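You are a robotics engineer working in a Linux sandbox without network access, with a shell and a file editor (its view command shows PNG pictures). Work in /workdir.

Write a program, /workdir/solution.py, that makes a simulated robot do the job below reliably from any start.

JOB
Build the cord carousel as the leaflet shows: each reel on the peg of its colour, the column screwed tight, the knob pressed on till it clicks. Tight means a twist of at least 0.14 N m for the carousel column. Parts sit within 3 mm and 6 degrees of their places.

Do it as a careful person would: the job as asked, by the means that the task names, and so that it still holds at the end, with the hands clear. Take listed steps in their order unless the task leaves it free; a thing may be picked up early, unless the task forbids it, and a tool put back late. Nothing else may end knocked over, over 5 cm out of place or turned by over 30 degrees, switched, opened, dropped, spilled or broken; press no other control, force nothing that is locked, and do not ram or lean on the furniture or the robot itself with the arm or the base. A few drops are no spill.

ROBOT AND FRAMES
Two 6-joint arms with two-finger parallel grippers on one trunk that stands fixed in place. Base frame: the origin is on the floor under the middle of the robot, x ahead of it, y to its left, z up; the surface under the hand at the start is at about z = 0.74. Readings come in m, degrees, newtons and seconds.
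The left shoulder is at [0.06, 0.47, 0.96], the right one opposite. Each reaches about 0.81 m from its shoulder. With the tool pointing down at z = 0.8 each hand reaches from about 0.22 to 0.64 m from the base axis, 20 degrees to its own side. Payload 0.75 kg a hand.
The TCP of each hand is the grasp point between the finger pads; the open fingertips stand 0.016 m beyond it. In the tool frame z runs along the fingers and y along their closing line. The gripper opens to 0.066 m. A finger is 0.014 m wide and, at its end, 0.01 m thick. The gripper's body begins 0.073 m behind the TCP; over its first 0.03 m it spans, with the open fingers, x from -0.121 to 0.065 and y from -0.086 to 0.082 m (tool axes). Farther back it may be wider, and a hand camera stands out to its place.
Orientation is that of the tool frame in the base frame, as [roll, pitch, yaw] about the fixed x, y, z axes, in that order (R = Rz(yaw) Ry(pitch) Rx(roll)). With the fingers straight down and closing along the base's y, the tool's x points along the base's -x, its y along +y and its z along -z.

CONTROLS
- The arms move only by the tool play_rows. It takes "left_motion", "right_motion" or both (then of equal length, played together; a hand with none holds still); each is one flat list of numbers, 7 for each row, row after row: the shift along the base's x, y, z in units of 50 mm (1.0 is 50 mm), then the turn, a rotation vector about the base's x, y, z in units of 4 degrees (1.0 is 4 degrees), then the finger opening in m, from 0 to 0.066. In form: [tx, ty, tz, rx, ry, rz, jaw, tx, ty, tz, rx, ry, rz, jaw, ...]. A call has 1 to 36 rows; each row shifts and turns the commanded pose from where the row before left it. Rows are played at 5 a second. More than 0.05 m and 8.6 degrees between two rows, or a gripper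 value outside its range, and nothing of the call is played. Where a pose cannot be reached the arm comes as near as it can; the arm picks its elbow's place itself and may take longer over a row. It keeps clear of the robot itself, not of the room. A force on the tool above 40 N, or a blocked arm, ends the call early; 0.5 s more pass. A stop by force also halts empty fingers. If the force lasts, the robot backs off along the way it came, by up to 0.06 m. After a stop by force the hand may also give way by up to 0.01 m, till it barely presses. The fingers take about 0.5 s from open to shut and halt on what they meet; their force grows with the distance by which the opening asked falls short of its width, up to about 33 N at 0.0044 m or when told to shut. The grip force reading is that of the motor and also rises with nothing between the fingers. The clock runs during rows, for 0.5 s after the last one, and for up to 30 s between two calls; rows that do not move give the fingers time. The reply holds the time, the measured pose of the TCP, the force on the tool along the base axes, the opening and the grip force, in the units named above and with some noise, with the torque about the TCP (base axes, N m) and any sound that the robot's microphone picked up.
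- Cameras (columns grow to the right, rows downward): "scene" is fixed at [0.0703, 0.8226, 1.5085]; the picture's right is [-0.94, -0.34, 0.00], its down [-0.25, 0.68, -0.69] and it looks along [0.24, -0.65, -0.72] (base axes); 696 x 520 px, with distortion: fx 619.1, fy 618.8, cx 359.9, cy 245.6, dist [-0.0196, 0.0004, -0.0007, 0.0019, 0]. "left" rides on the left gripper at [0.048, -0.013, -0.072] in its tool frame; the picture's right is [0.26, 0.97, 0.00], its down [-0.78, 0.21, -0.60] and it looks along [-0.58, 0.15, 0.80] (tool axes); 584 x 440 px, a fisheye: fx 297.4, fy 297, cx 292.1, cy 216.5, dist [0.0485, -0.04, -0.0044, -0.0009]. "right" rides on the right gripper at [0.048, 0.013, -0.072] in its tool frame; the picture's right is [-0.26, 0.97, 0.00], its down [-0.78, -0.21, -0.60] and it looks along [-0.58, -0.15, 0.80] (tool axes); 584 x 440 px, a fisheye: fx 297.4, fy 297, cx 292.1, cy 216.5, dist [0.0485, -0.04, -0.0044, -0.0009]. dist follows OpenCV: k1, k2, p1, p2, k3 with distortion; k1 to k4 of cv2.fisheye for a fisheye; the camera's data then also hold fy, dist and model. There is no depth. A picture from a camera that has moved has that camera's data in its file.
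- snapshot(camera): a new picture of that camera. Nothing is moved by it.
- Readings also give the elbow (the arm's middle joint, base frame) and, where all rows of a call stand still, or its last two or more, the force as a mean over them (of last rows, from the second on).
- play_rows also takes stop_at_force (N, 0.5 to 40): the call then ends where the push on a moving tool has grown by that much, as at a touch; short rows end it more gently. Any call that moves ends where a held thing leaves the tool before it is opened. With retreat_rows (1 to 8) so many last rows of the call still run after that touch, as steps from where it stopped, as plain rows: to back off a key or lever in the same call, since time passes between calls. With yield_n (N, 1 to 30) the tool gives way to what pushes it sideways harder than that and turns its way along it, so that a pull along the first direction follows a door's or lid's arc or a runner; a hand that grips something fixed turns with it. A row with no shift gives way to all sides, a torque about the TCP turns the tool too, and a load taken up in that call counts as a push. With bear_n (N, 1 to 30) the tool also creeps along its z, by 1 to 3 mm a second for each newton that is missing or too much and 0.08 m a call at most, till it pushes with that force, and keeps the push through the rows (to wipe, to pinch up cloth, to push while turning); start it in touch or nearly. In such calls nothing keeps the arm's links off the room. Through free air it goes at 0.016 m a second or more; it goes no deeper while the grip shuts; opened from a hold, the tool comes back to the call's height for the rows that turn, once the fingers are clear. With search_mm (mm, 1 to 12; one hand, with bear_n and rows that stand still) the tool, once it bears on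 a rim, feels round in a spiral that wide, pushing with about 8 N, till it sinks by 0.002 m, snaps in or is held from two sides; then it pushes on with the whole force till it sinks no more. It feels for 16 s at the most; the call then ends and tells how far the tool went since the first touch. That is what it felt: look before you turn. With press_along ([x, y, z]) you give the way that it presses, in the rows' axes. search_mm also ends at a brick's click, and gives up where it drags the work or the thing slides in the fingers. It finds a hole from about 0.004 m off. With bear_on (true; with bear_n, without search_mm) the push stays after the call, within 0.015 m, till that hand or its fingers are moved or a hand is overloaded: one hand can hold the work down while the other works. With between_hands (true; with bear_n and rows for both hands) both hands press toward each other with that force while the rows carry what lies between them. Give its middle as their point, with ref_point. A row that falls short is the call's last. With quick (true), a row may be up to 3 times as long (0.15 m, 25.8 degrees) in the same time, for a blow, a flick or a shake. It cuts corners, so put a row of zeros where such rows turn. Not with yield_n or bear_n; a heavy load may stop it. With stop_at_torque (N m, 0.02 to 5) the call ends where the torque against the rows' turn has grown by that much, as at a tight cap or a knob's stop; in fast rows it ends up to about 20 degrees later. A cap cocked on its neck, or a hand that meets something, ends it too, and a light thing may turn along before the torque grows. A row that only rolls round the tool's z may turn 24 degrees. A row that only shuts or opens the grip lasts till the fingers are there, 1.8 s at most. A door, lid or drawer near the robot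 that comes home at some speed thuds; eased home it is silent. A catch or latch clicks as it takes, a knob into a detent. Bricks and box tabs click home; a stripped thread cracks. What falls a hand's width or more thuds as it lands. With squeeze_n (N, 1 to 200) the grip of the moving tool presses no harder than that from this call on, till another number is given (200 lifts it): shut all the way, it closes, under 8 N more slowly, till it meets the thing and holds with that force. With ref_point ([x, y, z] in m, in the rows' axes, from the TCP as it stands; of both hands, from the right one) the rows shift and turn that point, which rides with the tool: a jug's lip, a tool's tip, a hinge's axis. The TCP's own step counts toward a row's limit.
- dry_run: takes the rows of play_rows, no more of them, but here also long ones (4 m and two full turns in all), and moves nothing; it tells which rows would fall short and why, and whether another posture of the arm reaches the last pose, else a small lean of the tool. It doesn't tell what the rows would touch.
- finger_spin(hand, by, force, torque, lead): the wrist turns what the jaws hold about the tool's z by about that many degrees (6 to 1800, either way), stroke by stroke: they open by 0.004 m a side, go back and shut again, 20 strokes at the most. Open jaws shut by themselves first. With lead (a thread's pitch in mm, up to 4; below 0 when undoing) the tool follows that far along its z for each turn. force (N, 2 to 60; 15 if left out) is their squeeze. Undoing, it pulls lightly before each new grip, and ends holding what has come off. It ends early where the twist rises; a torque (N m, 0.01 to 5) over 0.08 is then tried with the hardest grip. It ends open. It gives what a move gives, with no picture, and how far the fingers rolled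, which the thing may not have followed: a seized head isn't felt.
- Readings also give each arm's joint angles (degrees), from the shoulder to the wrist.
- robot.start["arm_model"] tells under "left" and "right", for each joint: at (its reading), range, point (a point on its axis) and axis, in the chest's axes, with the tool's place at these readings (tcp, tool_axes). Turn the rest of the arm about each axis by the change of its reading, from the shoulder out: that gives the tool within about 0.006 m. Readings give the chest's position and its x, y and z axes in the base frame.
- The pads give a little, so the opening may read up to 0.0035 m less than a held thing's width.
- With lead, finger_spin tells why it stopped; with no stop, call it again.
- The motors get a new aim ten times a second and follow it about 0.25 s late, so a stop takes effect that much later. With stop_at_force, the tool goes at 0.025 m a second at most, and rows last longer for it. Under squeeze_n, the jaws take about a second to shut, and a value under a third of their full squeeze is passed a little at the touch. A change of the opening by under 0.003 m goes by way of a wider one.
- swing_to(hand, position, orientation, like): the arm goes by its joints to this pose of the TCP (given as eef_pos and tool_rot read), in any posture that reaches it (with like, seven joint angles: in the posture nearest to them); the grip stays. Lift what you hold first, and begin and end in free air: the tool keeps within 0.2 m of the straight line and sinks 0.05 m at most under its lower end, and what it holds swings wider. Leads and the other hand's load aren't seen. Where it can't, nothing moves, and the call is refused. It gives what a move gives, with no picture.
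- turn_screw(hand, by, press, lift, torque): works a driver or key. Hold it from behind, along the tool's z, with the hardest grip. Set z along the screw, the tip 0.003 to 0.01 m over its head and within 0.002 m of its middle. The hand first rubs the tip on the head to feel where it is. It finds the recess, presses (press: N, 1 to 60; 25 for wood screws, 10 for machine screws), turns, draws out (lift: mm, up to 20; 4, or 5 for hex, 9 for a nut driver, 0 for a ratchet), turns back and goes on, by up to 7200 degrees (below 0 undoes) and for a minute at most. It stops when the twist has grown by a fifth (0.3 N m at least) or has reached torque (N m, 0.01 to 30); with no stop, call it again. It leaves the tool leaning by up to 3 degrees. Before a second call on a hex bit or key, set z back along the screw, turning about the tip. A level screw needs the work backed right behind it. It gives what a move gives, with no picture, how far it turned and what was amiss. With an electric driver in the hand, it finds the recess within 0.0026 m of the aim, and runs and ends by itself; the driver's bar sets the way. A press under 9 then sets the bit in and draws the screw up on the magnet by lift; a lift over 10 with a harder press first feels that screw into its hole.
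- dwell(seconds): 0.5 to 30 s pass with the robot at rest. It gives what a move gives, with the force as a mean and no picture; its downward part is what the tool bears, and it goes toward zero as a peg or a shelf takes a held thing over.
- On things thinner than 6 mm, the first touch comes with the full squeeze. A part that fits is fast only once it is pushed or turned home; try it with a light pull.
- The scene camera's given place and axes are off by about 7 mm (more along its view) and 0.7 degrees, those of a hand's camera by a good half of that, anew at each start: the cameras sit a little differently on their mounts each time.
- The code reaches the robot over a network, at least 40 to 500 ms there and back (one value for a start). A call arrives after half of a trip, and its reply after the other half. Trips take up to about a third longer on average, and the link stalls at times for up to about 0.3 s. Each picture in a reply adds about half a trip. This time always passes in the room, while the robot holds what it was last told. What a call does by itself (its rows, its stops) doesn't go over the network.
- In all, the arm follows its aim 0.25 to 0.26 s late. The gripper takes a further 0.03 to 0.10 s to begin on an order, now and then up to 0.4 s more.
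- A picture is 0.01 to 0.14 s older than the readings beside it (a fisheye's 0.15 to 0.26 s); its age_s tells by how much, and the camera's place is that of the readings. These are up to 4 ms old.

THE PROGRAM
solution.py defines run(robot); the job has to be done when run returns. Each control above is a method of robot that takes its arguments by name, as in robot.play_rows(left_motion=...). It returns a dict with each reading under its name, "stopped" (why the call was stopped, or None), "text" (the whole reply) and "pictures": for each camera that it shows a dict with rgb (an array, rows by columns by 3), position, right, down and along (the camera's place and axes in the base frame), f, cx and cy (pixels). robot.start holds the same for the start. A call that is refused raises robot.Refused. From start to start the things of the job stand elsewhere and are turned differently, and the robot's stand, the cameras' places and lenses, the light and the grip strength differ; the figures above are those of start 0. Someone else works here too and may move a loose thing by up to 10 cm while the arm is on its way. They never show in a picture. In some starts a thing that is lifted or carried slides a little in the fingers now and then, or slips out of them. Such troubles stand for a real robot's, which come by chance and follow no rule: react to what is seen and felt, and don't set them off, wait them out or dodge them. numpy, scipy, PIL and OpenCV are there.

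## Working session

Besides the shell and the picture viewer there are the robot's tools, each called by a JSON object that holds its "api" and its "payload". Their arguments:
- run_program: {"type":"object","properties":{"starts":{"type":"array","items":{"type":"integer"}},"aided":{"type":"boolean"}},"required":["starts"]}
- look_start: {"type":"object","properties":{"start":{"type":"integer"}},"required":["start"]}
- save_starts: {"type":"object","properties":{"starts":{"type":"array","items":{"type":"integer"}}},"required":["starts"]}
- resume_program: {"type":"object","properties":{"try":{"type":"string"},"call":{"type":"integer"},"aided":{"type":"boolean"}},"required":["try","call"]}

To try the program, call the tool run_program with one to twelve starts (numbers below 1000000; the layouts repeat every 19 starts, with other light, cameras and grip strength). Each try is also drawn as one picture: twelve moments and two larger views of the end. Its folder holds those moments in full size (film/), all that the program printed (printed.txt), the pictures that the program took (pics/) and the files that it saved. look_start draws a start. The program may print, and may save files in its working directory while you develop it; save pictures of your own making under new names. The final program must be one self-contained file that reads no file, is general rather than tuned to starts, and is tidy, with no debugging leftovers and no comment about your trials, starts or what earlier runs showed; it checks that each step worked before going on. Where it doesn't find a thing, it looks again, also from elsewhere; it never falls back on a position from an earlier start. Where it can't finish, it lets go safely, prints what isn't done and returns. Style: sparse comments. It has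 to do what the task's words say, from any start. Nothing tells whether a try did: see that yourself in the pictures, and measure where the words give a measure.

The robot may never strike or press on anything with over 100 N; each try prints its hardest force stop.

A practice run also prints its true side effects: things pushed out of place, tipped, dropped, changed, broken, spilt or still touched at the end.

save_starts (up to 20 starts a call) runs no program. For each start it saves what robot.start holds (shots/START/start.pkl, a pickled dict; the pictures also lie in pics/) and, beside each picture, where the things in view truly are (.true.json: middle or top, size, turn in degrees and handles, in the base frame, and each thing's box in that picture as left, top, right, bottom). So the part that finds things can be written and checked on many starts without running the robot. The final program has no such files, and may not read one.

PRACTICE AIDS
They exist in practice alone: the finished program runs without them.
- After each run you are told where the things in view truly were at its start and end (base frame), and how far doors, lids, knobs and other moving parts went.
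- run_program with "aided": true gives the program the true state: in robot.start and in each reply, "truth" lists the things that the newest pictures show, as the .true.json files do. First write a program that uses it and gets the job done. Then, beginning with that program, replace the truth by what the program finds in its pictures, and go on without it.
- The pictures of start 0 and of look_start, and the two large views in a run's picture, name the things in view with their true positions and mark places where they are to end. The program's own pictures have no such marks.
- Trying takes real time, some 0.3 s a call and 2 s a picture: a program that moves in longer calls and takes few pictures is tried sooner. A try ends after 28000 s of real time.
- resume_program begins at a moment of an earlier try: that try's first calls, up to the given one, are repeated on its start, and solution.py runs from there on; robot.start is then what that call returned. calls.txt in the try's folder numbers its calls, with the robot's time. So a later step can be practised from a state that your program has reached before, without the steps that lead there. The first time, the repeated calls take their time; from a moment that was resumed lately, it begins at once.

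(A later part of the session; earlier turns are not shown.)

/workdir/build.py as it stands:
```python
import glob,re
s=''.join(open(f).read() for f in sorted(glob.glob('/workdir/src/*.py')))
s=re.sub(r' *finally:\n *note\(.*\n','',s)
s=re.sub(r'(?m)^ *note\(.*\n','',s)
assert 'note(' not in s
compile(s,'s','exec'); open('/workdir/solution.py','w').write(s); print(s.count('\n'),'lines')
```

```bash
cd /workdir; sed -n 1,60p runs/029_start152/notes.txt | cut -c1-180; cat o2.txt | wc -l; grep -c -E "TROUBLE|SETBACK" o2.txt; pgrep -af t21
```

```text
49 85 survey yellow:236,459 white:341,373 orange:276,250 teal:405,545 purple:258,330 blue:259,164 pink:315,-223 black:341,-75 green:258,84 red:257,-67 foot:384,121 small:487,-122 l
49 85 plan ring (0.0, 'left', 0)
51 122 sight p23 ring [0.1 0.2 0. ] [0. 0. 0.] (0.81, 128.0)
53 123 sight p24 ring [ 0.3 -0.1  0. ] [0. 0. 0.] (0.8, 152.0)
53 123 grasp left [-1.6  0.6 -0.3]
55 126 shut left 34.7
57 127 inspect p25 ring [-0.1  0.8  0. ] [-0.2  0.2 -0. ] (0.69, 0.64)
59 131 inspect p26 ring [-0.4 -0.1  0.6] [ 0.4 -0.3  0. ] (0.79, 0.75)
59 131 sight p26 foot [-4.5 -3.7  0. ] [0. 0. 0.] (0.05, 107.0)
59 131 setback the foot is not where it should be
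61 134 inspect p27 ring [ 0.7  0.3 -0.3] [-0.3  0.5 -0. ] (0.7, 0.66)
63 136 set left [2.2 0.1 0.3]
66 139 sight p28 ring [ 0.1 -0.5  0. ] [0. 0. 0.] (0.8, 127.0)
72 152 find foot [(0.78, array([371.6, 187.7, 740. ])), (-0.43, array([731.8, 219.5, 740. ])), (-0.43, array([728.6, 138.4, 740. ]))]
72 152 found p31 foot [-12.7  66.5 -69.3] [0. 0. 0.] 0.0 False
72 152 plan ring (0.0, 'left', 0)
74 159 sight p32 ring [-0.  0.  0.] [0. 0. 0.] (0.81, 127.0)
76 161 sight p33 ring [ 0.1 -0.2  0. ] [0. 0. 0.] (0.79, 153.0)
76 161 grasp left [ 0.8  0.4 -0.4]
77 162 shut left 35.0
79 164 inspect p34 ring [-1.5  1.3 -0.2] [ 0.1 -0.2 -0. ] (0.7, 0.66)
81 167 inspect p35 ring [-0.2  0.2  0.1] [-0.  -0.4 -0. ] (0.77, 0.73)
81 167 sight p35 foot [0.4 0.5 0. ] [0. 0. 0.] (0.66, 117.0)
83 169 ! play_rows stopped in row 2 (left hand): the held thing left the tool; the commanded pose is now the measured one 
84 170 setback the ring slipped out of the fingers
90 179 find ring [(0.42, array([313.8, 117. , 740. ])), (0.39, array([620. ,  90.3, 740. ])), (-0.6, array([409.5, 602. , 740. ]))]
90 179 hunt 0.69 [314.7 118.8 752. ] 29.16
96 198 close 0.78 [314.9 119.  752.4] 28.8
96 198 found p41 ring [-56.4 -67.1 -45.9] [0. 0. 0.] 28.79 True
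96 198 relay ring 2.1 [300.   2. 740.] [] right -10
99 225 sight p42 ring [-0.  -0.1  0.4] [ 0.7 -3.6 -1.4] (0.79, 114.0)
101 226 sight p43 ring [ 0.1 -0.2  0.2] [-1.7  2.9  0.8] (0.56, 78.0)
101 226 grasp right [-1.1 -0.9 -1.9]
102 228 shut right 33.9
104 230 inspect p44 ring [ 0.1 -0.7 -0.1] [0.5 0.8 0.1] (0.7, 0.67)
106 234 inspect p45 ring [-0.5  0.3  0.6] [-0.2 -0.8 -0. ] (0.61, 0.57)
108 236 set right [0.8 1.3 0.4]
111 240 sight p46 ring [0.  0.1 0. ] [0. 0. 0.] (0.78, 119.0)
111 240 plan ring (0.0, 'left', 0)
115 256 sight p47 ring [-0.1 -0.1  0. ] [0. 0. 0.] (0.76, 127.0)
117 258 sight p48 ring [0. 0. 0.] [0. 0. 0.] (0.74, 153.0)
117 258 grasp left [-0.7  0.8 -0.3]
118 260 shut left 34.5
120 261 inspect p49 ring [-1.3 -0.7 -0. ] [ 0.2 -0.4 -0. ] (0.65, 0.61)
122 264 inspect p50 ring [0.1 0.4 0. ] [-0.1  0.  -0. ] (0.73, 0.69)
122 264 sight p50 foot [-0.6  0.2  0. ] [0. 0. 0.] (0.68, 116.0)
125 267 inspect p51 ring [-0.1 -0.2  0.1] [-0.  -0.9  0. ] (0.72, 0.67)
125 267 over left [-0.2  1.2  6.6]
128 270 settled left [ 0.5 -0.1  4.5]
129 271 down left [ 0.7 -0.4 41.4] 42 [0.6, -1.5, 4.0]
130 272 down left [ 0.4 -0.4 31.8] 31 [1.6, -0.8, 3.5]
131 274 down left [ 0.3 -0.5 22.5] 22 [1.4, -1.0, 3.5]
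132 275 down left [ 0.2 -0.6 13.1] 13 [3.2, -0.9, 3.1]
133 276 down left [ 0.  -0.5  3.8] 3 [0.9, -1.8, 3.7]
134 277 down left [ 0.  -0.4 -0.4] -2 [-1.3, 1.4, 9.5]
137 280 sight p52 ring [-0.2 -0.   0. ] [0. 0. 0.] (0.76, 113.0)
137 280 relay orange reel 0.0 [336. 470. 740.] [] left 0
139 286 sight p53 orange reel [ 0.  -0.5  0. ] [0. 0. 0.] (0.83, 176.0)
141 288 sight p54 orange reel [0.2 0.4 0. ] [0. 0. 0.] (0.75, 230.0)
141 288 grasp left [-0.1  0.4 -0.3]
31
0
5060 sh -c for S in 100 200; do SEED=$S python t21.py 0; SEED=$S python t21.py 1; done
```

```bash
cd /workdir; python build.py; wc solution.py; sed -n 1,420p solution.py
```

```text
1747 lines
 1747 11124 85966 solution.py
"""Builds the cord carousel with two soft arms and their hand cameras. Units: metres and degrees."""
from contextlib import suppress
from copy import copy
from itertools import product

import cv2
import numpy as np
from scipy.optimize import least_squares, linear_sum_assignment
from scipy.spatial.transform import Rotation

TABLE = 0.74
OPEN = 0.066
UP = np.array([0.0, 0.0, 1.0])
DOWN = np.diag([-1.0, 1.0, -1.0])
norm = np.linalg.norm


class Trouble(Exception):
    """A step did not work out."""


class Setback(Exception):
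    """A move did not work out and is to be planned anew."""


def rx(a):
    c, s = np.cos(np.radians(a)), np.sin(np.radians(a))
    return np.array([[1, 0, 0], [0, c, -s], [0, s, c]])


def ry(a):
    c, s = np.cos(np.radians(a)), np.sin(np.radians(a))
    return np.array([[c, 0, s], [0, 1, 0], [-s, 0, c]])


def rz(a):
    c, s = np.cos(np.radians(a)), np.sin(np.radians(a))
    return np.array([[c, -s, 0], [s, c, 0], [0, 0, 1]])


def turn(vector):
    return cv2.Rodrigues(np.radians(np.asarray(vector, float)))[0]


def turn_of(R):
    return Rotation.from_matrix(R).as_rotvec(degrees=True)


def swing(a, b):
    """The shortest turn that takes one direction to another."""
    axis = np.cross(a, b)
    return turn(axis / (norm(axis) + 1e-12) * np.degrees(np.arctan2(norm(axis), a @ b)))


def wrap(a, period=360):
    return (a + period / 2) % period - period / 2


def bearing(v):
    return np.degrees(np.arctan2(v[1], v[0]))


def tool(heading, tilt):
    """Fingers down and closing level, leaning outward by tilt toward heading."""
    return rz(heading) @ ry(-tilt) @ DOWN


# ---------------------------------------------------------------- arms

UPPER, OFFSET, FORE, HAND = 0.3, 0.0596, 0.3, 0.2
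LIMITS = np.array([[-175, 175], [-104, 70], [2, 178], [-175, 175], [-105, 126], [-175, 175]])
FLANGE = ry(90)


class Arm:
    """Kinematics. The errors are joint zeros (6), base pose (6) and camera mount (6), in degrees and mm."""

    def __init__(self, side):
        self.side = side
        self.sign = 1 if side == "right" else -1
        self.shoulder = np.array([0.06, -0.47 * self.sign, 0.96])
        self.errors, self.caution = np.zeros(18), 0.0
        self.mount = np.array([0.0483, 0.0129 * self.sign, -0.0721]), rz(90 + 14.85 * self.sign) @ rx(-36.67)

    def elbow(self, q):
        return self.shoulder + rz(self.sign * q[0]) @ ry(q[1]) @ [OFFSET, 0, UPPER]

    def forward(self, q):
        R = rz(self.sign * q[0]) @ ry(q[1] + q[2] - 90)
        p = self.elbow(q) + FORE * R[:, 0]
        R = R @ rx(self.sign * q[3]) @ ry(q[4]) @ rx(self.sign * q[5])
        return p + HAND * R[:, 0], R @ FLANGE

    def inverse(self, p, R):
        w = p - HAND * R[:, 2] - self.shoulder
        upper, d = np.hypot(UPPER, OFFSET), norm(w)
        crook = np.degrees(np.arctan2(OFFSET, UPPER))
        at_shoulder = np.degrees(np.arccos(np.clip((upper**2 + d**2 - FORE**2) / (2 * upper * d), -1, 1)))
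        at_elbow = np.degrees(np.arccos(np.clip((upper**2 + FORE**2 - d**2) / (2 * upper * FORE), -1, 1)))
        q1 = np.degrees(np.arctan2(np.hypot(w[0], w[1]), w[2])) - at_shoulder - crook
        q2 = 180 - at_elbow + crook
        M = (rz(bearing(w)) @ ry(q1 + q2 - 90)).T @ R @ FLANGE.T
        q3, q4, q5 = np.degrees([np.arctan2(M[1, 0], -M[2, 0]), np.arccos(np.clip(M[0, 0], -1, 1)),
                                 np.arctan2(M[0, 1], M[0, 2])])
        return np.array([self.sign * bearing(w), q1, q2, self.sign * q3, q4, self.sign * q5])

    def pose(self, q, errors=None):
        """Where the tool truly is at these joint readings."""
        e = self.errors if errors is None else errors
        p, R = self.forward(q + e[:6])
        B = turn(e[9:12])
        return B @ (p - self.shoulder) + self.shoulder + e[6:9] / 1000, B @ R

    def joints(self, p, R):
        """The joint readings at which the tool truly is at this pose."""
        e = self.errors
        B = turn(e[9:12])
        return self.inverse(B.T @ (p - self.shoulder - e[6:9] / 1000) + self.shoulder, B.T @ R) - e[:6]

    def lens(self, errors=None):
        e = self.errors if errors is None else errors
        return self.mount[0] + e[12:15] / 1000, turn(e[15:18]) @ self.mount[1]

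    def camera(self, q, errors=None):
        p, R = self.pose(q, errors)
        place, axes = self.lens(errors)
        return p + R @ place, R @ axes

    def slack(self, p, R):
        """Roughly the degrees left to the nearest joint limit, straight elbow or straight wrist."""
        q = self.joints(p, R)
        low, high = np.sort([q, q + self.errors[:6]], axis=0)
        return min((np.minimum(q - LIMITS[:, 0], LIMITS[:, 1] - q)[[0, 2, 3, 4, 5]]).min() - 5,
                   0.75 * (LIMITS[1, 1] - 0.5 - high[1]), low[2] - 27, 0.7 * (low[4] - 9))

    def berth(self, p, R, balls):
        """How far balls that ride with the tool stay from the robot's own front, as the robot reckons it."""
        p, R = self.forward(self.joints(p, R))
        x, _, z = (p + balls[:, :3] @ R.T).T - balls[:, 3]
        return (x - np.interp(z, [0.825, 0.835, 0.9, 0.95], [0.2, 0.168, 0.168, 0.1])).min() - self.caution

    def heading(self, p):
        return bearing(np.asarray(p)[:2] - self.shoulder[:2])

    def beyond(self, p, R):
        """The tool's heading against the arm's own."""
        return wrap(bearing(R[:, 1]) - 90 - self.heading(p))


class Hand(Arm):
    """Moves an arm to true poses. The command leads each joint by what gravity and friction hold it back."""

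    def __init__(self, robot, side):
        super().__init__(side)
        self.robot = robot
        self.jaw = OPEN
        self.aim = None
        self.held = self.hold = None
        self.learned, self.heard, self.knocks = np.zeros((2, 6)), "", 0
        self.read(robot.start)

    def read(self, reply):
        self.reply = reply
        self.heard += str(reply.get("heard", ""))
        R = Rotation.from_euler("xyz", reply[self.side + "_tool_rot"], degrees=True).as_matrix()
        self.q = self.inverse(np.array(reply[self.side + "_eef_pos"]), R)
        self.p, self.R = self.pose(self.q)
        self.opening = reply[self.side + "_opening"]
        if self.held:
            self.held.p, self.held.R = self.p + self.R @ self.hold[0], self.R @ self.hold[1]

    def take(self, part):
        """From now on the part rides with the tool."""
        self.held, self.hold = part, (self.R.T @ (part.p - self.p), self.R.T @ part.R)

    def grip(self, jaw, **options):
        self.jaw = min(jaw, OPEN)
        for _ in range(2):
            if not self.rows([[0, 0, 0, 0, 0, 0, self.jaw]] * 4, **options):
                break

    def twist(self):
        """The torque that resists a clockwise turn of the tool."""
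        return -float(self.reply[self.side + "_ft_torque"] @ self.R[:, 2])

    def push(self):
        return self.reply[self.side + "_wrist_force"][2]

    def carrying(self, at, R, axis=UP):
        """The pose near R in which the held part is at a place, upright or along another axis."""
        R = swing(R @ self.hold[1][:, 2], axis) @ R
        return at - R @ self.hold[0], R

    def lags(self, q):
        """Reading minus command of each joint while it turns backward and forward."""
        forearm = FORE * np.sin(np.radians(q[1] + q[2]))
        reach = forearm + OFFSET * np.cos(np.radians(q[1])) + UPPER * np.sin(np.radians(q[1]))
        sag = np.array([0, 2.9 * reach - 0.3, 1.4 * forearm, 0, 0.05, 0])
        friction = np.array([0.1, 0.1 + 1.5 * reach, 0.42, 0.2, 0.22, 0.2])
        return np.array([sag + friction, sag - friction]) + self.learned

    def resync(self):
        """Gives the arm a known command again, where it stands."""
        p, R = self.forward(self.q - self.lags(self.q).mean(0))
        angles = Rotation.from_matrix(R).as_euler("xyz", degrees=True).tolist()
        for rise in (0, 0.005, 0.012, 0.025):
            try:
                self.read(self.robot.swing_to(hand=self.side, position=(p + rise * UP).tolist(), orientation=angles))
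            except self.robot.Refused:
                continue
            self.aim = p + rise * UP, R
            return
        self.aim = p, R

    def rows(self, rows, **options):
        """Plays rows. Tells why they were cut short, if they were."""
        before = self.p
        self.read(self.robot.play_rows(**{self.side + "_motion": np.ravel(rows).tolist()}, **options))
        why = self.reply["stopped"] or ("out of reach" in self.reply["text"] and "out of reach")
        self.caution += 0.006 * ("robot's body" in self.reply["text"])
        self.knocks += "passed its limit" in str(why)
        if self.held and (self.opening < GRIPS[self.held.kind][0] / 2 or "left the tool" in str(why)):
            part, self.held = self.held, None
            part.p, part.R, part.lost = np.r_[(0.8 * part.p + 0.2 * before)[:2], TABLE], np.eye(3), True
            self.resync()
            raise Setback(f"the {part} slipped out of the fingers")
        if why:
            self.resync()
        return why

    def play(self, aims, **options):
        rows, (p0, R0) = [], self.aim
        for p, R in aims:
            n = int(max(norm(p - p0) / 0.049, norm(turn_of(R @ R0.T)) / 8.5)) + 1
            rows += [[*(p - p0) / 0.05 / n, *turn_of(R @ R0.T) / 4 / n, self.jaw]] * n
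            p0, R0 = p, R
        for k in range(0, len(rows), 36):
            why = self.rows(rows[k:k + 36], **options)
            if why:
                raise Setback(f"the {self.side} arm was held up: {why}")
        self.aim = p0, R0

    def feel(self):
        """Presses the held part down and feels round for its hole."""
        if not self.rows([[0, 0, 0, 0, 0, 0, self.jaw]] * 3, bear_n=8, search_mm=5, press_along=[0, 0, -1]):
            self.resync()

    def follow(self, poses, rest=0, free=True, **options):
        """Plays true poses, one a row, but with more rows where the elbow is nearly straight."""
        q0, aims = self.q, []
        lag = self.q - self.inverse(*self.aim)
        travel = np.zeros(6)
        for pose in poses:
            q = self.joints(*pose)
            step = q - q0
            back, forth = self.lags(q)
            share = np.clip(abs(step) / 0.04 - 0.25, 0, 1)
            lag = lag + share * (np.where(step > 0, forth, back) - lag)
            travel = np.where(step * travel > 0, travel, 0) + step
            rows = int(7 * abs(step[2]) / max(min(q[2], q0[2]) - 20, 10)) + 1
            aims += [self.forward(q - lag - step * k / rows) for k in range(rows)[::-1]]
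            q0 = q
        self.play(aims + aims[-1:] * rest, **options)
        if free:
            for j in np.flatnonzero(abs(travel) > 0.05):
                way, miss = int(travel[j] > 0), np.clip(self.q[j] - q0[j], -0.6, 0.6)
                self.learned[way, j] += 0.5 * miss
                self.learned[1 - way, j] += 0.2 * miss

    def path(self, start, end, step, arc=False):
        """Poses from start to end, along a line or round the shoulder, easing in and out."""
        (p0, R0), (p1, R1) = start, end
        sweep = wrap(self.heading(p1) - self.heading(p0)) if arc else 0
        roll = self.beyond(*end) - self.beyond(*start) if arc else 0
        near = rz(-sweep) @ (p1 - self.shoulder) + self.shoulder
        spin = turn_of(R0.T @ rz(-sweep - roll) @ R1)
        length = np.hypot(norm(near - p0), np.radians(sweep) * norm((p0 + near)[:2] / 2 - self.shoulder[:2]))
        n = int(1.3 * max(length / step, np.hypot(norm(spin), max(abs(roll), abs(sweep + roll))) / 7)) + 1
        poses = []
        for t in np.arange(1, n + 1) / n:
            t = 0.4 * t + 0.6 * t * t * (3 - 2 * t)
            p = rz(t * sweep) @ (p0 + t * (near - p0) - self.shoulder) + self.shoulder
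            poses.append((p, rz(t * (sweep + roll)) @ R0 @ turn(t * spin)))
        return poses

    def move(self, p, R=None, step=0.04, arc=False, **options):
        end = np.asarray(p, float), self.R if R is None else R
        self.follow(self.path((self.p, self.R), end, step, arc), **options)

    def settle(self, p, R, point, tolerance, tries=4):
        """Corrects until a point that rides with the tool is within tolerance of its aim, seen from above."""
        for k in range(tries + 1):
            miss = self.p + self.R @ point - p - R @ point
            if k == tries or (norm(miss[:2]) < tolerance and abs(miss[2]) < 0.001 + tolerance):
                return norm(miss[:2])
            self.follow([(p, R)], rest=1)


# ---------------------------------------------------------------- parts

# Turned profiles as (radius, height) in mm. A third number of 1 marks a corner that shows only
# as an outline, 2 one that does not show.
PROFILES = {
    "foot": [(77.4, 1), (77.4, 12.7), (20, 21.5, 2), (6, 22, 2), (6, 54), (3.9, 56, 2), (3.9, 68.4), (3, 69.3, 1),
             (0, 69.3, 2)],
    "ring": [(18, 0), (18, 10), (6.6, 10)],
    "large": [(96, 0), (96, 8), (14, 8), (14, 24), (6.2, 24)],
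    "small": [(90, 0), (90, 8), (14, 8), (14, 24), (6.2, 24)],
    "peg": [(15, 8), (15, 29.6, 1), (13.3, 33.9, 1), (0, 33.9, 2)],
    "reel": [(16.2, 0.2), (24, 1), (23.9, 44.5, 2), (24.5, 44.6), (24.5, 46, 1), (16.2, 46)],
    "column": [(4.2, 0), (14, 0), (14, 43.5, 2), (18, 50, 1), (18, 56), (6, 56), (6, 92, 1), (4.6, 93.5), (0, 93.5, 2)],
    "knob": [(6.2, 0), (12.6, 0), (12.6, 9.5, 2), (16.6, 17.7, 1), (16.6, 35, 1), (13, 41, 1), (0, 42, 2)],
}
SHAPE = {kind: np.array([c[:2] for c in profile]) / 1000 for kind, profile in PROFILES.items()}
CORNER = {kind: np.array([(*c, 0)[2] for c in profile]) for kind, profile in PROFILES.items()}
PEG_CIRCLE, PLATE = 0.063, 0.008
TIERS = {"large": ("red", "orange", "yellow", "pink", "white"), "small": ("green", "teal", "blue", "purple", "black")}
# Finger sections along the tool's z: z, x from, x to, y from and y to beyond half the opening.
FINGER = np.array([(16, -2, 4, 0, 2), (0, -7, 8, 1, 8), (-20, -15, 12, 3, 17), (-32, -20, 15, 4.5, 22),
                   (-40, -23, 18, 5, 23), (-48, -26, 25, 6, 24), (-58, -30, 25, 7, 25),
                   (-73, -36, 12, 8.5, 27)]) / 1000


class Part:
    """A part: p is the middle of its underside, R's z its axis and, on a turntable, R's x the first peg."""

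    def __init__(self, kind, p, R=None, colour=None):
        self.kind, self.colour = kind, colour
        self.p = np.array(p, float)
        self.R = np.eye(3) if R is None else R
        self.radius, self.height = SHAPE[kind].max(0)
        self.pegs, self.loaded, self.axial = [], set(), []
        self.fitted = self.lost = self.astray = False

    def __str__(self):
        return {"reel": f"{self.colour} reel", "large": "large turntable", "small": "small turntable"}.get(
            self.kind, self.kind)

    def peg(self, k):
        return self.p + self.R @ rz(72 * k) @ [PEG_CIRCLE, 0, 0]

    def pieces(self):
        """The part itself, what is fitted along its axis, and its pegs or the reels on them."""
        return ([(self.kind, self.p)] + [(kind, np.r_[self.p[:2], z]) for kind, z in self.axial]
                + [("reel", self.peg(k) + PLATE * self.R[:, 2]) if k in self.loaded else ("peg", self.peg(k))
                   for k in range(5 * (self.kind in TIERS))])

    def lean(self):
        return np.degrees(np.arccos(np.clip(self.R[2, 2], -1, 1)))

    def middle(self):
        return self.p + self.R[:, 2] * self.height / 2

    def flip(self):
        self.p, self.R = self.p + self.R[:, 2] * self.height, self.R @ rx(180)

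    def placed(self, p, R=None):
        """A copy of the part that stands upright at a place, or is astray there in the pose given."""
        twin = copy(self)
        twin.p, twin.astray = np.array(p, float), R is not None
        twin.R = R if twin.astray else swing(self.R[:, 2], UP) @ self.R
        return twin


def contour(kind, eyes, step):
    """For eyes (n x 3) in a turned piece's frame: points and tangents of its corners and outlines, and which show."""
    shape, (x, y, high) = SHAPE[kind], eyes.T[..., None]
    far, toward = np.hypot(x, y) + 1e-9, np.arctan2(y, x)
    side = np.diff(shape, axis=0)
    normal = np.c_[side[:, 1], -side[:, 0]] / norm(side, axis=1)[:, None]
    rows = []
    for k, (r, z) in enumerate(shape):
        if CORNER[kind][k] < 2:
            a = np.linspace(0, 2 * np.pi, int(np.clip(2 * np.pi * r / step, 10, 140)), endpoint=False)
            faces = sum(n[0] * (far * np.cos(a - toward) - r) + n[1] * (high - z) > 0
                        for n in normal[max(k - 1, 0):k + 1])
            rows.append(np.broadcast_arrays(r, z, a, 0, 0, 1, faces == 1 if CORNER[kind][k] else faces > 0))
    for (r, z), (dr, dz), n in zip(shape, side, normal):
        count = round(dz / step)
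        if n[0] > 0.2 and count:
            t, grazing = (np.arange(count) + 0.5) / count, (r - n[1] / n[0] * (high - z)) / far
            for a in toward + np.multiply.outer([-1, 1], np.arccos(np.clip(grazing, -1, 1))):
                rows.append(np.broadcast_arrays(r + t * dr, z + t * dz, a, -n[1], n[0], 0, abs(grazing) < 1))
    r, z, a, out, up, around, shows = np.concatenate(rows, axis=2)
    c, s = np.cos(a), np.sin(a)
    return np.stack([r * c, r * s, z], -1), np.stack([out * c - around * s, out * s + around * c, up], -1), shows > 0


def shaded(points, eye, kind):
    """Which points a turned piece hides from the eye, all in the piece's own frame."""
    hidden, ray, skin = np.zeros(len(points), bool), eye - points, 4e-4
    rise = np.where(abs(ray[:, 2]) < 1e-9, 1e-9, ray[:, 2])
    for (r0, z0), (r1, z1) in zip(SHAPE[kind], SHAPE[kind][1:]):
        if z1 - z0 < 2.2 * skin:
            continue
        ends = (np.array([[z0 + skin], [z1 - skin]]) - points[:, 2]) / rise
        first, last = np.maximum(ends.min(0), 0), np.minimum(ends.max(0), 1)
        slope = (r1 - r0) / (z1 - z0)
        r, dr = r0 - skin + slope * (points[:, 2] - z0), slope * rise
        a = (ray[:, :2] ** 2).sum(1) - dr**2
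        b = (points[:, :2] * ray[:, :2]).sum(1) - r * dr
        c = (points[:, :2] ** 2).sum(1) - r**2
        t = np.array([first, last, np.clip(-b / np.where(abs(a) < 1e-12, 1e-12, a), first, np.maximum(first, last))])
        hidden |= (last > first) & ((a * t * t + 2 * b * t + c).min(0) < 0)
    return hidden


# ---------------------------------------------------------------- pictures

def edge_field(image, blur, floor):
    """Twice the angle of each edge as a complex number, of length near 1 on any clear edge."""
    image = cv2.GaussianBlur(image, (0, 0), blur)
    gx, gy = cv2.Sobel(image, -1, 1, 0, scale=1 / 8), cv2.Sobel(image, -1, 0, 1, scale=1 / 8)
    xx, yy, xy = (cv2.transform(square, np.ones((1, 3))) for square in (gx * gx, gy * gy, gx * gy))
    return ((xx - yy + 2j * xy) / (xx + yy + floor)).astype(np.complex64)


class View:
    """A picture of a hand's fisheye camera."""
```

```bash
cd /workdir; sed -n 420,860p solution.py
```

```text
    def __init__(self, hand, picture):
        self.hand, self.opening = hand, hand.opening
        self.image = picture["rgb"].astype(np.float32)
        self.f, self.c = np.array([picture["f"], picture["fy"]]), np.array([picture["cx"], picture["cy"]])
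        self.k = np.array(picture["dist"])
        R = camera_axes(picture) @ hand.mount[1].T
        self.q = hand.inverse(picture["position"] - R @ hand.mount[0], R)
        self.fix = np.zeros(6)
        self.fields = {}
        self.place()
        self.mask()

    def place(self):
        p, R = self.hand.camera(self.q)
        self.p, self.R = p + self.fix[:3] / 1000, turn(self.fix[3:]) @ R

    def mask(self):
        """Marks the pixels clear of the fingers and of the lens's rim."""
        p, R = self.hand.lens()
        clear = np.zeros(self.image.shape[:2], np.uint8)
        cv2.circle(clear, self.c.astype(int).tolist(), 303, 1, -1)
        for side in (-1, 1):
            rims = [self.pixels((np.array([(x, side * (self.opening / 2 + y), z) for x in np.linspace(x0, x1, 4)
                                           for y in (y0, y1)]) - p) @ R) for z, x0, x1, y0, y1 in FINGER]
            for a, b in zip(rims, rims[1:]):
                cv2.fillConvexPoly(clear, cv2.convexHull(np.vstack([a, b]).astype(np.int32)), 0)
        disc = cv2.getStructuringElement(cv2.MORPH_ELLIPSE, (11, 11))
        self.clear = cv2.erode(clear, disc, borderType=cv2.BORDER_CONSTANT, borderValue=0) > 0
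        self.fields = {}

    def pixels(self, X):
        off = np.hypot(X[..., 0], X[..., 1]) + 1e-12
        t = np.arctan2(off, X[..., 2])
        t2, k = np.minimum(t, 1.2) ** 2, self.k
        bent = t * (1 + t2 * (k[0] + t2 * (k[1] + t2 * (k[2] + t2 * k[3]))))
        return X[..., :2] * (bent / off)[..., None] * self.f + self.c

    def project(self, points):
        return self.pixels((points - self.p) @ self.R)

    def at(self, layer, uv):
        return layer[np.clip(uv[..., 1] + 0.5, 0, len(layer) - 1).astype(int),
                     np.clip(uv[..., 0] + 0.5, 0, layer.shape[1] - 1).astype(int)]

    def field(self, blur):
        if blur not in self.fields:
            self.fields[blur] = edge_field(self.image, blur, 40 / blur) * self.clear
        return self.fields[blur]

    def sees(self, points, parts):
        """Which points are in the clear of the picture and not behind a part."""
        seen = self.at(self.clear, self.project(points))
        rays = (points - self.p) / norm(points - self.p, axis=1)[:, None]
        for part in parts:
            for kind, p in part.pieces():
                r, h = SHAPE[kind].max(0)
                middle = p + part.R[:, 2] * h / 2 - self.p
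                near = seen & (middle @ middle - (rays @ middle) ** 2 < r * r + h * h / 4)
                if near.any():
                    seen[near] = ~shaded((points[near] - p) @ part.R, (self.p - p) @ part.R, kind)
        return seen

    def outline(self, parts, scene, spacing=4):
        """The parts' edges that should show: points, pixels, normals and the index of the part."""
        rows = [np.zeros((0, 7))]
        for index, part in enumerate(parts):
            for kind, p in part.pieces():
                if norm(p - self.p) < 0.6:
                    points, along, shows = contour(kind, [self.p - p] @ part.R, spacing * norm(p - self.p) / self.f[0])
                    points, along = p + points[shows] @ part.R.T, along[shows] @ part.R.T
                    rows.append(np.c_[points, along, np.full(len(points), index)])
        rows = np.vstack(rows)
        rows = rows[self.sees(rows[:, :3], scene)]
        uv = self.project(rows[:, :3])
        along = self.project(rows[:, :3] + 1e-4 * rows[:, 3:6]) - uv
        return rows[:, :3], uv, along[:, ::-1] * [1, -1] / norm(along, axis=1)[:, None], rows[:, 6].astype(int)

    def edges(self, uv, normals, reach):
        """How far along each normal the likeliest edge lies, and its contrast."""
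        steps = np.arange(-reach - 1.5, reach + 1.6, 0.5)
        line = uv[:, None] + steps[:, None] * normals[:, None]
        across = (normals[:, ::-1] * [-1, 1])[:, None]
        profile = sum(cv2.remap(self.image, (line + k * across).astype(np.float32), None, cv2.INTER_CUBIC,
                                borderMode=cv2.BORDER_REPLICATE) for k in (-1.2, 0, 1.2))
        slope = norm(profile[:, 4:] + profile[:, 3:-1] - profile[:, 1:-3] - profile[:, :-4], axis=2) / 9
        a, b, c, steps = slope[:, :-2], slope[:, 1:-1], slope[:, 2:], steps[3:-3]
        merit = ((b >= a) & (b >= c)) * np.sqrt(b) * np.exp(-0.5 * (steps / reach) ** 2)
        best = np.arange(len(uv)), merit.argmax(1)
        a, b, c = a[best], b[best], c[best]
        between = np.clip(0.5 * (a - c) / np.minimum(a - 2 * b + c, -1e-6), -0.5, 0.5)
        return steps[best[1]] + 0.5 * between, b * (merit[best] > 0)


def camera_axes(picture):
    u, _, vt = np.linalg.svd(np.array([picture["right"], picture["down"], picture["along"]]).T)
    return u @ vt


def match(views, part, scene):
    """How well the pictures show a part's edges (about 0 for clutter, 1 at best), and on how many points."""
    scores = [np.zeros(0)]
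    for view in views:
        _, uv, n, _ = view.outline([part], scene)
        scores.append((view.at(view.field(1.0), uv) * (n[:, 0] - 1j * n[:, 1]) ** 2).real)
    scores = np.concatenate(scores)
    return scores.sum() / (len(scores) + 10), len(scores)


def seek(views, part, scene, spread):
    """Moves a part to where its edges match best. Spread: mm along and degrees about three axes (6 x n)."""
    lines = [(view, *view.outline([part], scene, 7)) for view in views]
    rng, best = np.random.default_rng(0), np.zeros((1, spread.shape[1]))
    for scale, blur, count in ((1, 2.0, 1200), (0.3, 2.0, 400), (0.15, 1.0, 300), (0.07, 1.0, 200)):
        size = count, best.shape[1]
        tries = np.vstack([best, np.resize(best, size) + scale * rng.normal(size=size)])
        x = tries @ spread.T
        turns = Rotation.from_rotvec(x[:, 3:], degrees=True).as_matrix()
        merit = -0.3 * (tries**2).sum(1)
        for view, points, _, n, _ in lines:
            uv = view.project((points - part.p) @ turns.transpose(0, 2, 1) + part.p + x[:, None, :3] / 1000)
            merit = merit + (view.at(view.field(blur), uv) @ (n[:, 0] - 1j * n[:, 1]) ** 2).real
        best = tries[np.argsort(-merit)[:16]]
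    x = spread @ best[0]
    part.p, part.R = part.p + x[:3] / 1000, turn(x[3:]) @ part.R


ARM_SPREAD = np.array([1.5, 1.5, 2, 4, 3, 3] + [7] * 3 + [0.4] * 3 + [3] * 3 + [0.4] * 3)
VIEW_SPREAD = np.array([0.25] * 3 + [0.06] * 3)


def adjust(views, parts, scene, spreads, hands=(), reaches=(3, 2, 1.5)):
    """Least squares on edges: moves the parts within their spreads and, if hands are given, calibrates them."""
    starts = np.cumsum([0] + [s.shape[1] for s in spreads] + [18] * len(hands) + [6] * len(views) * bool(hands))
    blocks = [slice(a, b) for a, b in zip(starts, starts[1:])]
    x = np.zeros(starts[-1])
    for hand, block in zip(hands, blocks[len(parts):]):
        x[block] = hand.errors / ARM_SPREAD
    for reach in reaches:
        H, b = np.eye(len(x)), -x
        for v, view in enumerate(views):
            points, uv, n, index = view.outline(parts, scene)
            if not len(points):
                continue
            offset, contrast = view.edges(uv, n, reach)
            shift = np.stack([((view.project(points + 1e-5 * e) - uv) * n).sum(1) * 100 for e in np.eye(3)], 1)

            def slopes(centre, rows=slice(None)):
                return np.c_[shift[rows], np.radians(np.cross(points[rows] - centre, shift[rows]) * 1000)]

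            J = np.zeros((len(uv), len(x)))
            for i in np.unique(index):
                J[index == i, blocks[i]] = slopes(parts[i].p, index == i) @ spreads[i]
            if hands:
                hand = view.hand
                p, R = hand.camera(view.q)
                moved = [hand.camera(view.q, hand.errors + 1e-3 * e) for e in np.diag(ARM_SPREAD)]
                chain = np.array([[*(a - p) * 1000, *turn_of(A @ R.T)] for a, A in moved]).T * 1000
                J[:, blocks[len(parts) + hands.index(hand)]] = -slopes(view.p) @ chain
                J[:, blocks[len(parts) + len(hands) + v]] = -slopes(view.p) * VIEW_SPREAD
            weight = np.clip((contrast - 4) / 20, 0, 1) / (1 + (4 * offset / reach) ** 2)
            H, b = H + J.T @ (J * weight[:, None]), b + J.T @ (weight * offset)
        step = np.linalg.solve(H, b)
        x = x + step
        for part, spread, block in zip(parts, spreads, blocks):
            d = spread @ step[block]
            part.p, part.R = part.p + d[:3] / 1000, turn(d[3:]) @ part.R
        for hand, block in zip(hands, blocks[len(parts):]):
            hand.errors = x[block] * ARM_SPREAD
        for view, block in zip(views, blocks[len(parts) + len(hands):]):
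            view.fix = x[block] * VIEW_SPREAD
            view.place()


def sliding(part, mm, degrees=0):
    """The spread of a part that stands level, or of one that is astray in any pose."""
    if part.astray:
        turns = part.R @ np.diag([1, 1, part.kind in TIERS]) * np.degrees(mm / 1000 / max(part.radius, 0.03))
        shifts = np.radians(np.cross(turns.T, part.p - part.middle())).T * 1000
        return np.block([[mm * np.eye(3), shifts], [np.zeros((3, 3)), turns]])
    return np.diag([mm, mm, 0, 0, 0, degrees])[:, [0, 1, 5][:2 + (part.kind in TIERS and degrees > 0)]]


# ---------------------------------------------------------------- search

CELL = 0.0015
GRID = np.stack(np.meshgrid(0.12 + CELL * np.arange(464), -0.52 + CELL * np.arange(832), indexing="ij"), -1)
BLOCKS = cv2.resize(GRID, None, fx=1 / 8, fy=1 / 8, interpolation=cv2.INTER_AREA)
# The height of a part's plainest circles, and their radii.
CIRCLES = {"foot": (0.0127, 0.0774), "large": (0.008, 0.096), "small": (0.008, 0.09), "reel": (0.046, 0.0245, 0.0162),
           "ring": (0.01, 0.018, 0.0066), "column": (0.055, 0.018), "knob": (0.033, 0.0168)}


def circle_votes(view, kind, level=TABLE):
    """For each cell of the table: how well a part's circles show there, and what share of them is in view."""
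    height, *radii = CIRCLES[kind]
    n, out = int(radii[0] / CELL) + 3, np.zeros((2, *GRID.shape[:2]), np.float32)
    points = np.dstack([BLOCKS, np.full(BLOCKS.shape[:2], level + height)])
    uv = view.project(points).astype(np.float32)
    steep = ((view.p[2] - points[..., 2]) / norm(points - view.p, axis=2) > 0.45) & view.at(view.clear, uv)
    if not steep.any():
        return out
    rows, cols = (slice(max(k.min() - 1 - n // 16, 0), k.max() + 2 + n // 16) for k in np.nonzero(steep))
    uv = cv2.resize(uv[rows, cols], None, fx=8, fy=8)
    seen = cv2.remap(view.clear.astype(np.float32), uv, None, cv2.INTER_NEAREST)
    seen *= cv2.resize(cv2.dilate(steep[rows, cols].astype(np.float32), None), None, fx=8, fy=8)
    field = edge_field(cv2.remap(view.image, uv, None, cv2.INTER_LINEAR), 1.0, 40) * seen
    z = np.arange(-n, n + 1) + 1j * np.arange(-n, n + 1)[:, None]
    ring = sum(np.exp(-((abs(z) - r / CELL) / 0.8) ** 2) for r in radii)
    ring, angle = ring / ring.sum(), 2 * np.angle(z)
    layers = [cv2.filter2D(layer, -1, ring * weight, borderType=cv2.BORDER_CONSTANT)
              for layer, weight in ((field.real, np.cos(angle)), (field.imag, np.sin(angle)), (seen, 1))]
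    out[:, 8 * rows.start:8 * rows.stop, 8 * cols.start:8 * cols.stop] = layers[0] + layers[1], layers[2]
    return out


def peaks(score, count, least, apart):
    found, score = [], score.copy()
    while len(found) < count and score.max() > least:
        i, j = np.unravel_index(score.argmax(), score.shape)
        found.append(GRID[i, j])
        cv2.circle(score, (int(j), int(i)), int(apart / CELL), 0, -1)
    return found


def flanged(view, centre):
    """Whether a white ring with a darker hole, like a reel's top, shows round this point."""
    a = np.radians(np.arange(0, 360, 20))
    ring, hole = (view.at(view.image, view.project(centre + r * np.c_[np.cos(a), np.sin(a), 0 * a])).min(1)
                  for r in (0.0203, 0.009))
    bright = np.percentile(view.image[view.clear].min(1), 70)
    return np.percentile(ring, 25) > max(1.12 * np.median(hole), 0.97 * bright)


def rough_calibration(views, hands):
    """Finds joint zeros under which the pictures agree on where the reels stand."""
    top, rays, owner = TABLE + CIRCLES["reel"][0], [], []
    for v, view in enumerate(views):
        votes, share = circle_votes(view, "reel")
        for xy in peaks(votes / np.maximum(share, 0.8), 10, 0.35, 0.05):
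            if flanged(view, np.array([*xy, top])):
                rays.append(([*xy, top] - view.p) @ view.R)
                owner.append(v)
    if len(rays) < 12:
        raise Trouble("the reels are not to be seen")
    rays, owner = np.array(rays), np.array(owner)

    def spots(x):
        cameras = [v.hand.camera(v.q, np.r_[x.reshape(2, 9)[hands.index(v.hand)] * ARM_SPREAD[:9], np.zeros(9)])
                   for v in views]
        p, R = (np.array(c)[owner] for c in zip(*cameras))
        d = np.einsum("nij,nj->ni", R, rays)
        return p[:, :2] + d[:, :2] * ((top - p[:, 2]) / d[:, 2])[:, None]

    x = np.zeros(18)
    for scale in (0.03, 0.02, 0.012, 0.007, 0.004, 0.003):
        s = spots(x)
        gaps = norm(s[:, None] - s, axis=2)
        i, j = np.nonzero((gaps < min(0.06, 5 * scale)) & (owner[:, None] < owner))
        weight = 1 / np.hypot(gaps[i, j], scale)[:, None]

        def misfit(x):
            s = spots(x)
            return np.r_[((s[i] - s[j]) * weight).ravel(), 0.5 * x]

        x = least_squares(misfit, x, max_nfev=4).x
    for hand, e in zip(hands, x.reshape(2, 9)):
        hand.errors = np.r_[e * ARM_SPREAD[:9], np.zeros(9)]
    for view in views:
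        view.place()


# Shares of red and green, and brightness, relative to the table.
TINTS = {"red": (0.62, 0.19, -0.14), "orange": (0.6, 0.27, -0.1), "yellow": (0.5, 0.39, -0.06),
         "pink": (0.45, 0.25, -0.04), "white": (0.37, 0.33, -0.01), "green": (0.26, 0.48, -0.14),
         "teal": (0.17, 0.43, -0.1), "blue": (0.2, 0.27, -0.11), "purple": (0.35, 0.22, -0.11),
         "black": (0.36, 0.33, -0.2), "foot": (0.21, 0.34, -0.07), "ring": (0.51, 0.37, -0.06),
         "large": (0.46, 0.33, -0.02), "small": (0.35, 0.33, -0.06), "column": (0.44, 0.33, -0.08),
         "knob": (0.61, 0.19, -0.12)}
# Where a colour is read: a radius, and one height for a top face or several for a side.
PATCHES = {"reel": (0.0245, 0.012, 0.02, 0.028, 0.036), "ring": (0.0125, 0.01), "knob": (0.0168, 0.02, 0.026, 0.032),
           "column": (0.0142, 0.01, 0.02, 0.03), "foot": (0.05, 0.018), "large": (0.035, 0.008),
           "small": (0.035, 0.008), "peg": (0.007, 0.034)}


def tint(views, kind, p, R, scene):
    radius, *heights = PATCHES[kind]
    a, z = (g.ravel() for g in np.meshgrid(np.radians(np.arange(0, 360, 15)), heights))
    out = np.c_[np.cos(a), np.sin(a), 0 * a] @ R.T
    points, colours = p + radius * out + z[:, None] * R[:, 2], []
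    for view in views:
        ray = view.p - points
        seen = view.sees(points, scene) & (norm(ray, axis=1) < 0.5)
        if len(heights) > 1:
            seen &= (ray * out).sum(1) > 0.2 * norm(ray, axis=1)
        colours.extend(view.at(view.image, view.project(points[seen])) / view.hand.table_colour + 0.03)
    if len(colours) < 6:
        return None
    colour = np.median(colours, 0)
    return np.r_[colour[:2] / colour.sum(), 0.15 * np.log(colour.mean()) - 0.06 * (kind == "peg")]


def unlike(seen, name):
    return 0.0 if seen is None else norm((seen - TINTS[name]) * [1, 1.5, 0.7])


def name_colours(tints, names):
    order = linear_sum_assignment([[unlike(t, name) for name in names] for t in tints])[1]
    return [names[k] for k in order]


def grade(views, part, scene):
    """The match of edges, less what scant evidence and a wrong colour speak against it."""
    views = best_views(views, part, 6)
    seen = tint(views, part.kind, part.p, part.R, scene)
    names = [part.kind] if part.kind != "reel" else [part.colour] if part.colour else TIERS["large"] + TIERS["small"]
    merit, count = match(views, part, scene)
    return merit - 6 / (count + 10) - 6 * max(0, min(unlike(seen, name) for name in names) - 0.06)


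def best_views(views, part, count):
    a = np.radians(np.arange(0, 360, 30))
    rim = part.p + np.c_[part.radius * np.cos(a), part.radius * np.sin(a), part.height * (np.arange(12) % 2)] @ part.R.T
    return sorted(views, key=lambda v: -v.at(v.clear, v.project(rim)).mean() ** 2 / norm(v.p - part.p))[:count]


def proposals(views, model, scene, count):
    """Likely places of a part that stands upright at the model's height, as (grade, part), the best first."""
    votes, share = sum(circle_votes(view, model.kind, model.p[2]) for view in views)
    score = votes / (np.maximum(share, 0.5) + 0.2)
    for other in scene:
        if abs(other.p[2] - model.p[2]) < 0.02 and not other.astray:
            score[norm(GRID - other.p[:2], axis=2) < other.radius + model.radius - 0.006] = 0
    found = []
    for xy in peaks(score, count, 0.2, model.radius):
        part = model.placed([*xy, model.p[2]])
        near = best_views(views, part, 4)
        spin(near[:2], part, [part])
        seek(near, part, scene + [part], sliding(part, 2, 2))
        found.append((grade(views, part, scene + [part]), part))
    return sorted(found, key=lambda f: -f[0])


def likeness(view, part):
    """For each pixel: how much of a patch of the part's size round it has the part's colour."""
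    colour = cv2.GaussianBlur(view.image, (0, 0), 1.5) / view.hand.table_colour + 0.03
    seen = np.dstack([colour[..., :2] / colour.sum(2, keepdims=True), 0.15 * np.log(colour.mean(2))])
    own, table = (norm((seen - shade) * [1, 1.5, 0.4], axis=2)
                  for shade in (TINTS[part.colour or part.kind], (1 / 3, 1 / 3, -0.02)))
    like = np.exp(-(own / 0.06) ** 2) * (own < table) * view.clear
    return cv2.GaussianBlur(like.astype(np.float32), (0, 0), 500 * part.radius)


class Clues:
    """What some pictures tell of a lost part: its colour, and the edges that no known part accounts for."""

    def __init__(self, views, part, scene):
        self.views, self.part = views, part
        self.likes, self.fields = [likeness(view, part) for view in views], []
        for view in views:
            fresh = np.ones(view.clear.shape, np.uint8)
            for u, v in view.outline(scene, scene, 2)[1].round().astype(int).tolist():
                cv2.circle(fresh, (u, v), 2, 0, -1)
            self.fields.append({blur: view.field(blur) * fresh for blur in (1.0, 2.0, 3.0)})

    def colour(self, middles):
        total, count = 0, 0.5
        for view, like in zip(self.views, self.likes):
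            uv = view.project(middles)
            seen = view.at(view.clear, uv) & (norm(middles - view.p, axis=1) < 0.45)
            total, count = total + seen * view.at(like, uv), count + seen
        return total / count

    def merit(self, middles, R, blur):
        part, total, count = self.part, 0, 25
        p = middles - part.height / 2 * R[..., 2]
        for view, field in zip(self.views, self.fields):
            points, along, shows = contour(part.kind, np.einsum("ni,nij->nj", view.p - p, R), 0.004 + part.radius / 8)
            to_view = R.transpose(0, 2, 1) @ view.R
            points = points @ to_view + ((p - view.p) @ view.R)[:, None]
            uv = view.pixels(points)
            d = (view.pixels(points + 1e-4 * along @ to_view) - uv) @ [1, -1j]
            shows &= view.at(view.clear, uv) & (norm(p - view.p, axis=1) < 0.45)[:, None]
            total = total - (shows * (view.at(field[blur], uv) * d / (d.conj() + 1e-12)).real).sum(1)
            count = count + shows.sum(1)
        return total / count + 0.2 * self.colour(middles)


def beneath(points, scene):
    """The height of whatever stands under these points."""
    tops = np.full(GRID.shape[:2], TABLE, np.float32)
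    for x, y, r, z in sorted(Room(scene, 1).posts, key=lambda post: post[3]):
        cv2.circle(tops, (((y, x) - GRID[0, 0, ::-1]) / CELL).astype(int).tolist(), max(int(r / CELL) - 2, 0), z, -1)
    i, j = np.moveaxis(((points[..., :2] - GRID[0, 0]) / CELL).astype(int), -1, 0)
    return tops[np.clip(i, 0, len(tops) - 1), np.clip(j, 0, tops.shape[1] - 1)]


def hunt(views, part, scene, cells, near, reach, count=50000):
    """Likely poses of a part that may lie anyhow on the table or on other parts, as (grade, part), the best first."""
    rng, half, clues = np.random.default_rng(0), part.height / 2, Clues(views, part, scene)
    cells = np.c_[cells, beneath(cells, scene) + min(part.radius, half)]
    weight = (clues.colour(cells) ** 3 + 0.002) * np.exp(-norm((cells - near)[:, :2], axis=1) / reach)
    middles = cells[rng.choice(len(cells), count, p=weight / weight.sum())] + rng.uniform(-0.0025, 0.0025, (count, 3))
    leans = rng.uniform(0, 30, count) if part.kind in TIERS else rng.choice([0, 90, 90, 90, 25, 50, 75, 105], count)
    R = Rotation.from_euler("yz", np.c_[leans, rng.uniform(0, 360, count)], degrees=True).as_matrix()
    hull = np.array([rz(a) @ [r, 0, z - half] for a in range(0, 360, 30)
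                     for r, z in POSTS[part.kind] + [(SHAPE[part.kind][:2, 0].max(), 0)]]) @ R.transpose(0, 2, 1)
    middles[:, 2] = (beneath(middles[:, None] + hull, scene) - hull[..., 2]).max(1)
    merits = np.concatenate([clues.merit(middles[k:k + 2000], R[k:k + 2000], 3.0) for k in range(0, count, 2000)])
    merits -= 0.03 * norm((middles - near)[:, :2], axis=1) / reach
    found = []
    for _ in range(10):
        k = merits.argmax()
        alike = (norm((middles - middles[k])[:, :2], axis=1) < 0.02) & (R[..., 2] @ R[k, :, 2] > 0.85)
        best = np.argsort(-np.where(alike, merits, -9))[:30]
        merits[alike], m, A = -9, middles[best], R[best]
        for step, blur in ((0.004, 3.0), (0.003, 2.0), (0.002, 2.0), (0.001, 1.0), (0.0005, 1.0)):
            shift, tip = step * rng.normal(size=(2, 750, 3)) * (np.arange(750) >= 30)[:, None]
            m = np.resize(m, (750, 3)) + shift
            A = Rotation.from_rotvec(tip / max(part.radius, 0.03)).as_matrix() @ np.resize(A, (750, 3, 3))
            best = np.argsort(-clues.merit(m, A, blur))[:30]
            m, A = m[best], A[best]
        twin = part.placed(m[0] - half * A[0, :, 2], A[0])
        spin(views, twin, scene + [twin])
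        adjust(views, [twin], scene + [twin], [sliding(twin, 3)])
        found.append((grade(views, twin, scene + [twin]), twin))
    return sorted(found, key=lambda f: -f[0])


def spin(views, part, scene, loyalty=0.0):
    """Turns a turntable about its axis to where its pegs and their colours match best."""
    def merit(angle, colours):
        part.R = R @ rz(angle)
        misfits = [unlike(tint(views, kind, p, part.R, scene), name)
                   for (kind, p), name in zip(part.pieces()[-5:], colours)]
        return match(views, part, scene)[0] - sum(misfits) + loyalty * (angle == 0)

    if part.kind in TIERS:
        for angles, colours in [(range(-36, 36, 4), [])] + [(range(0, 360, 72), part.pegs)] * bool(part.pegs):
            R = part.R
            part.R = R @ rz(max(angles, key=lambda angle: merit(angle, colours)))
```

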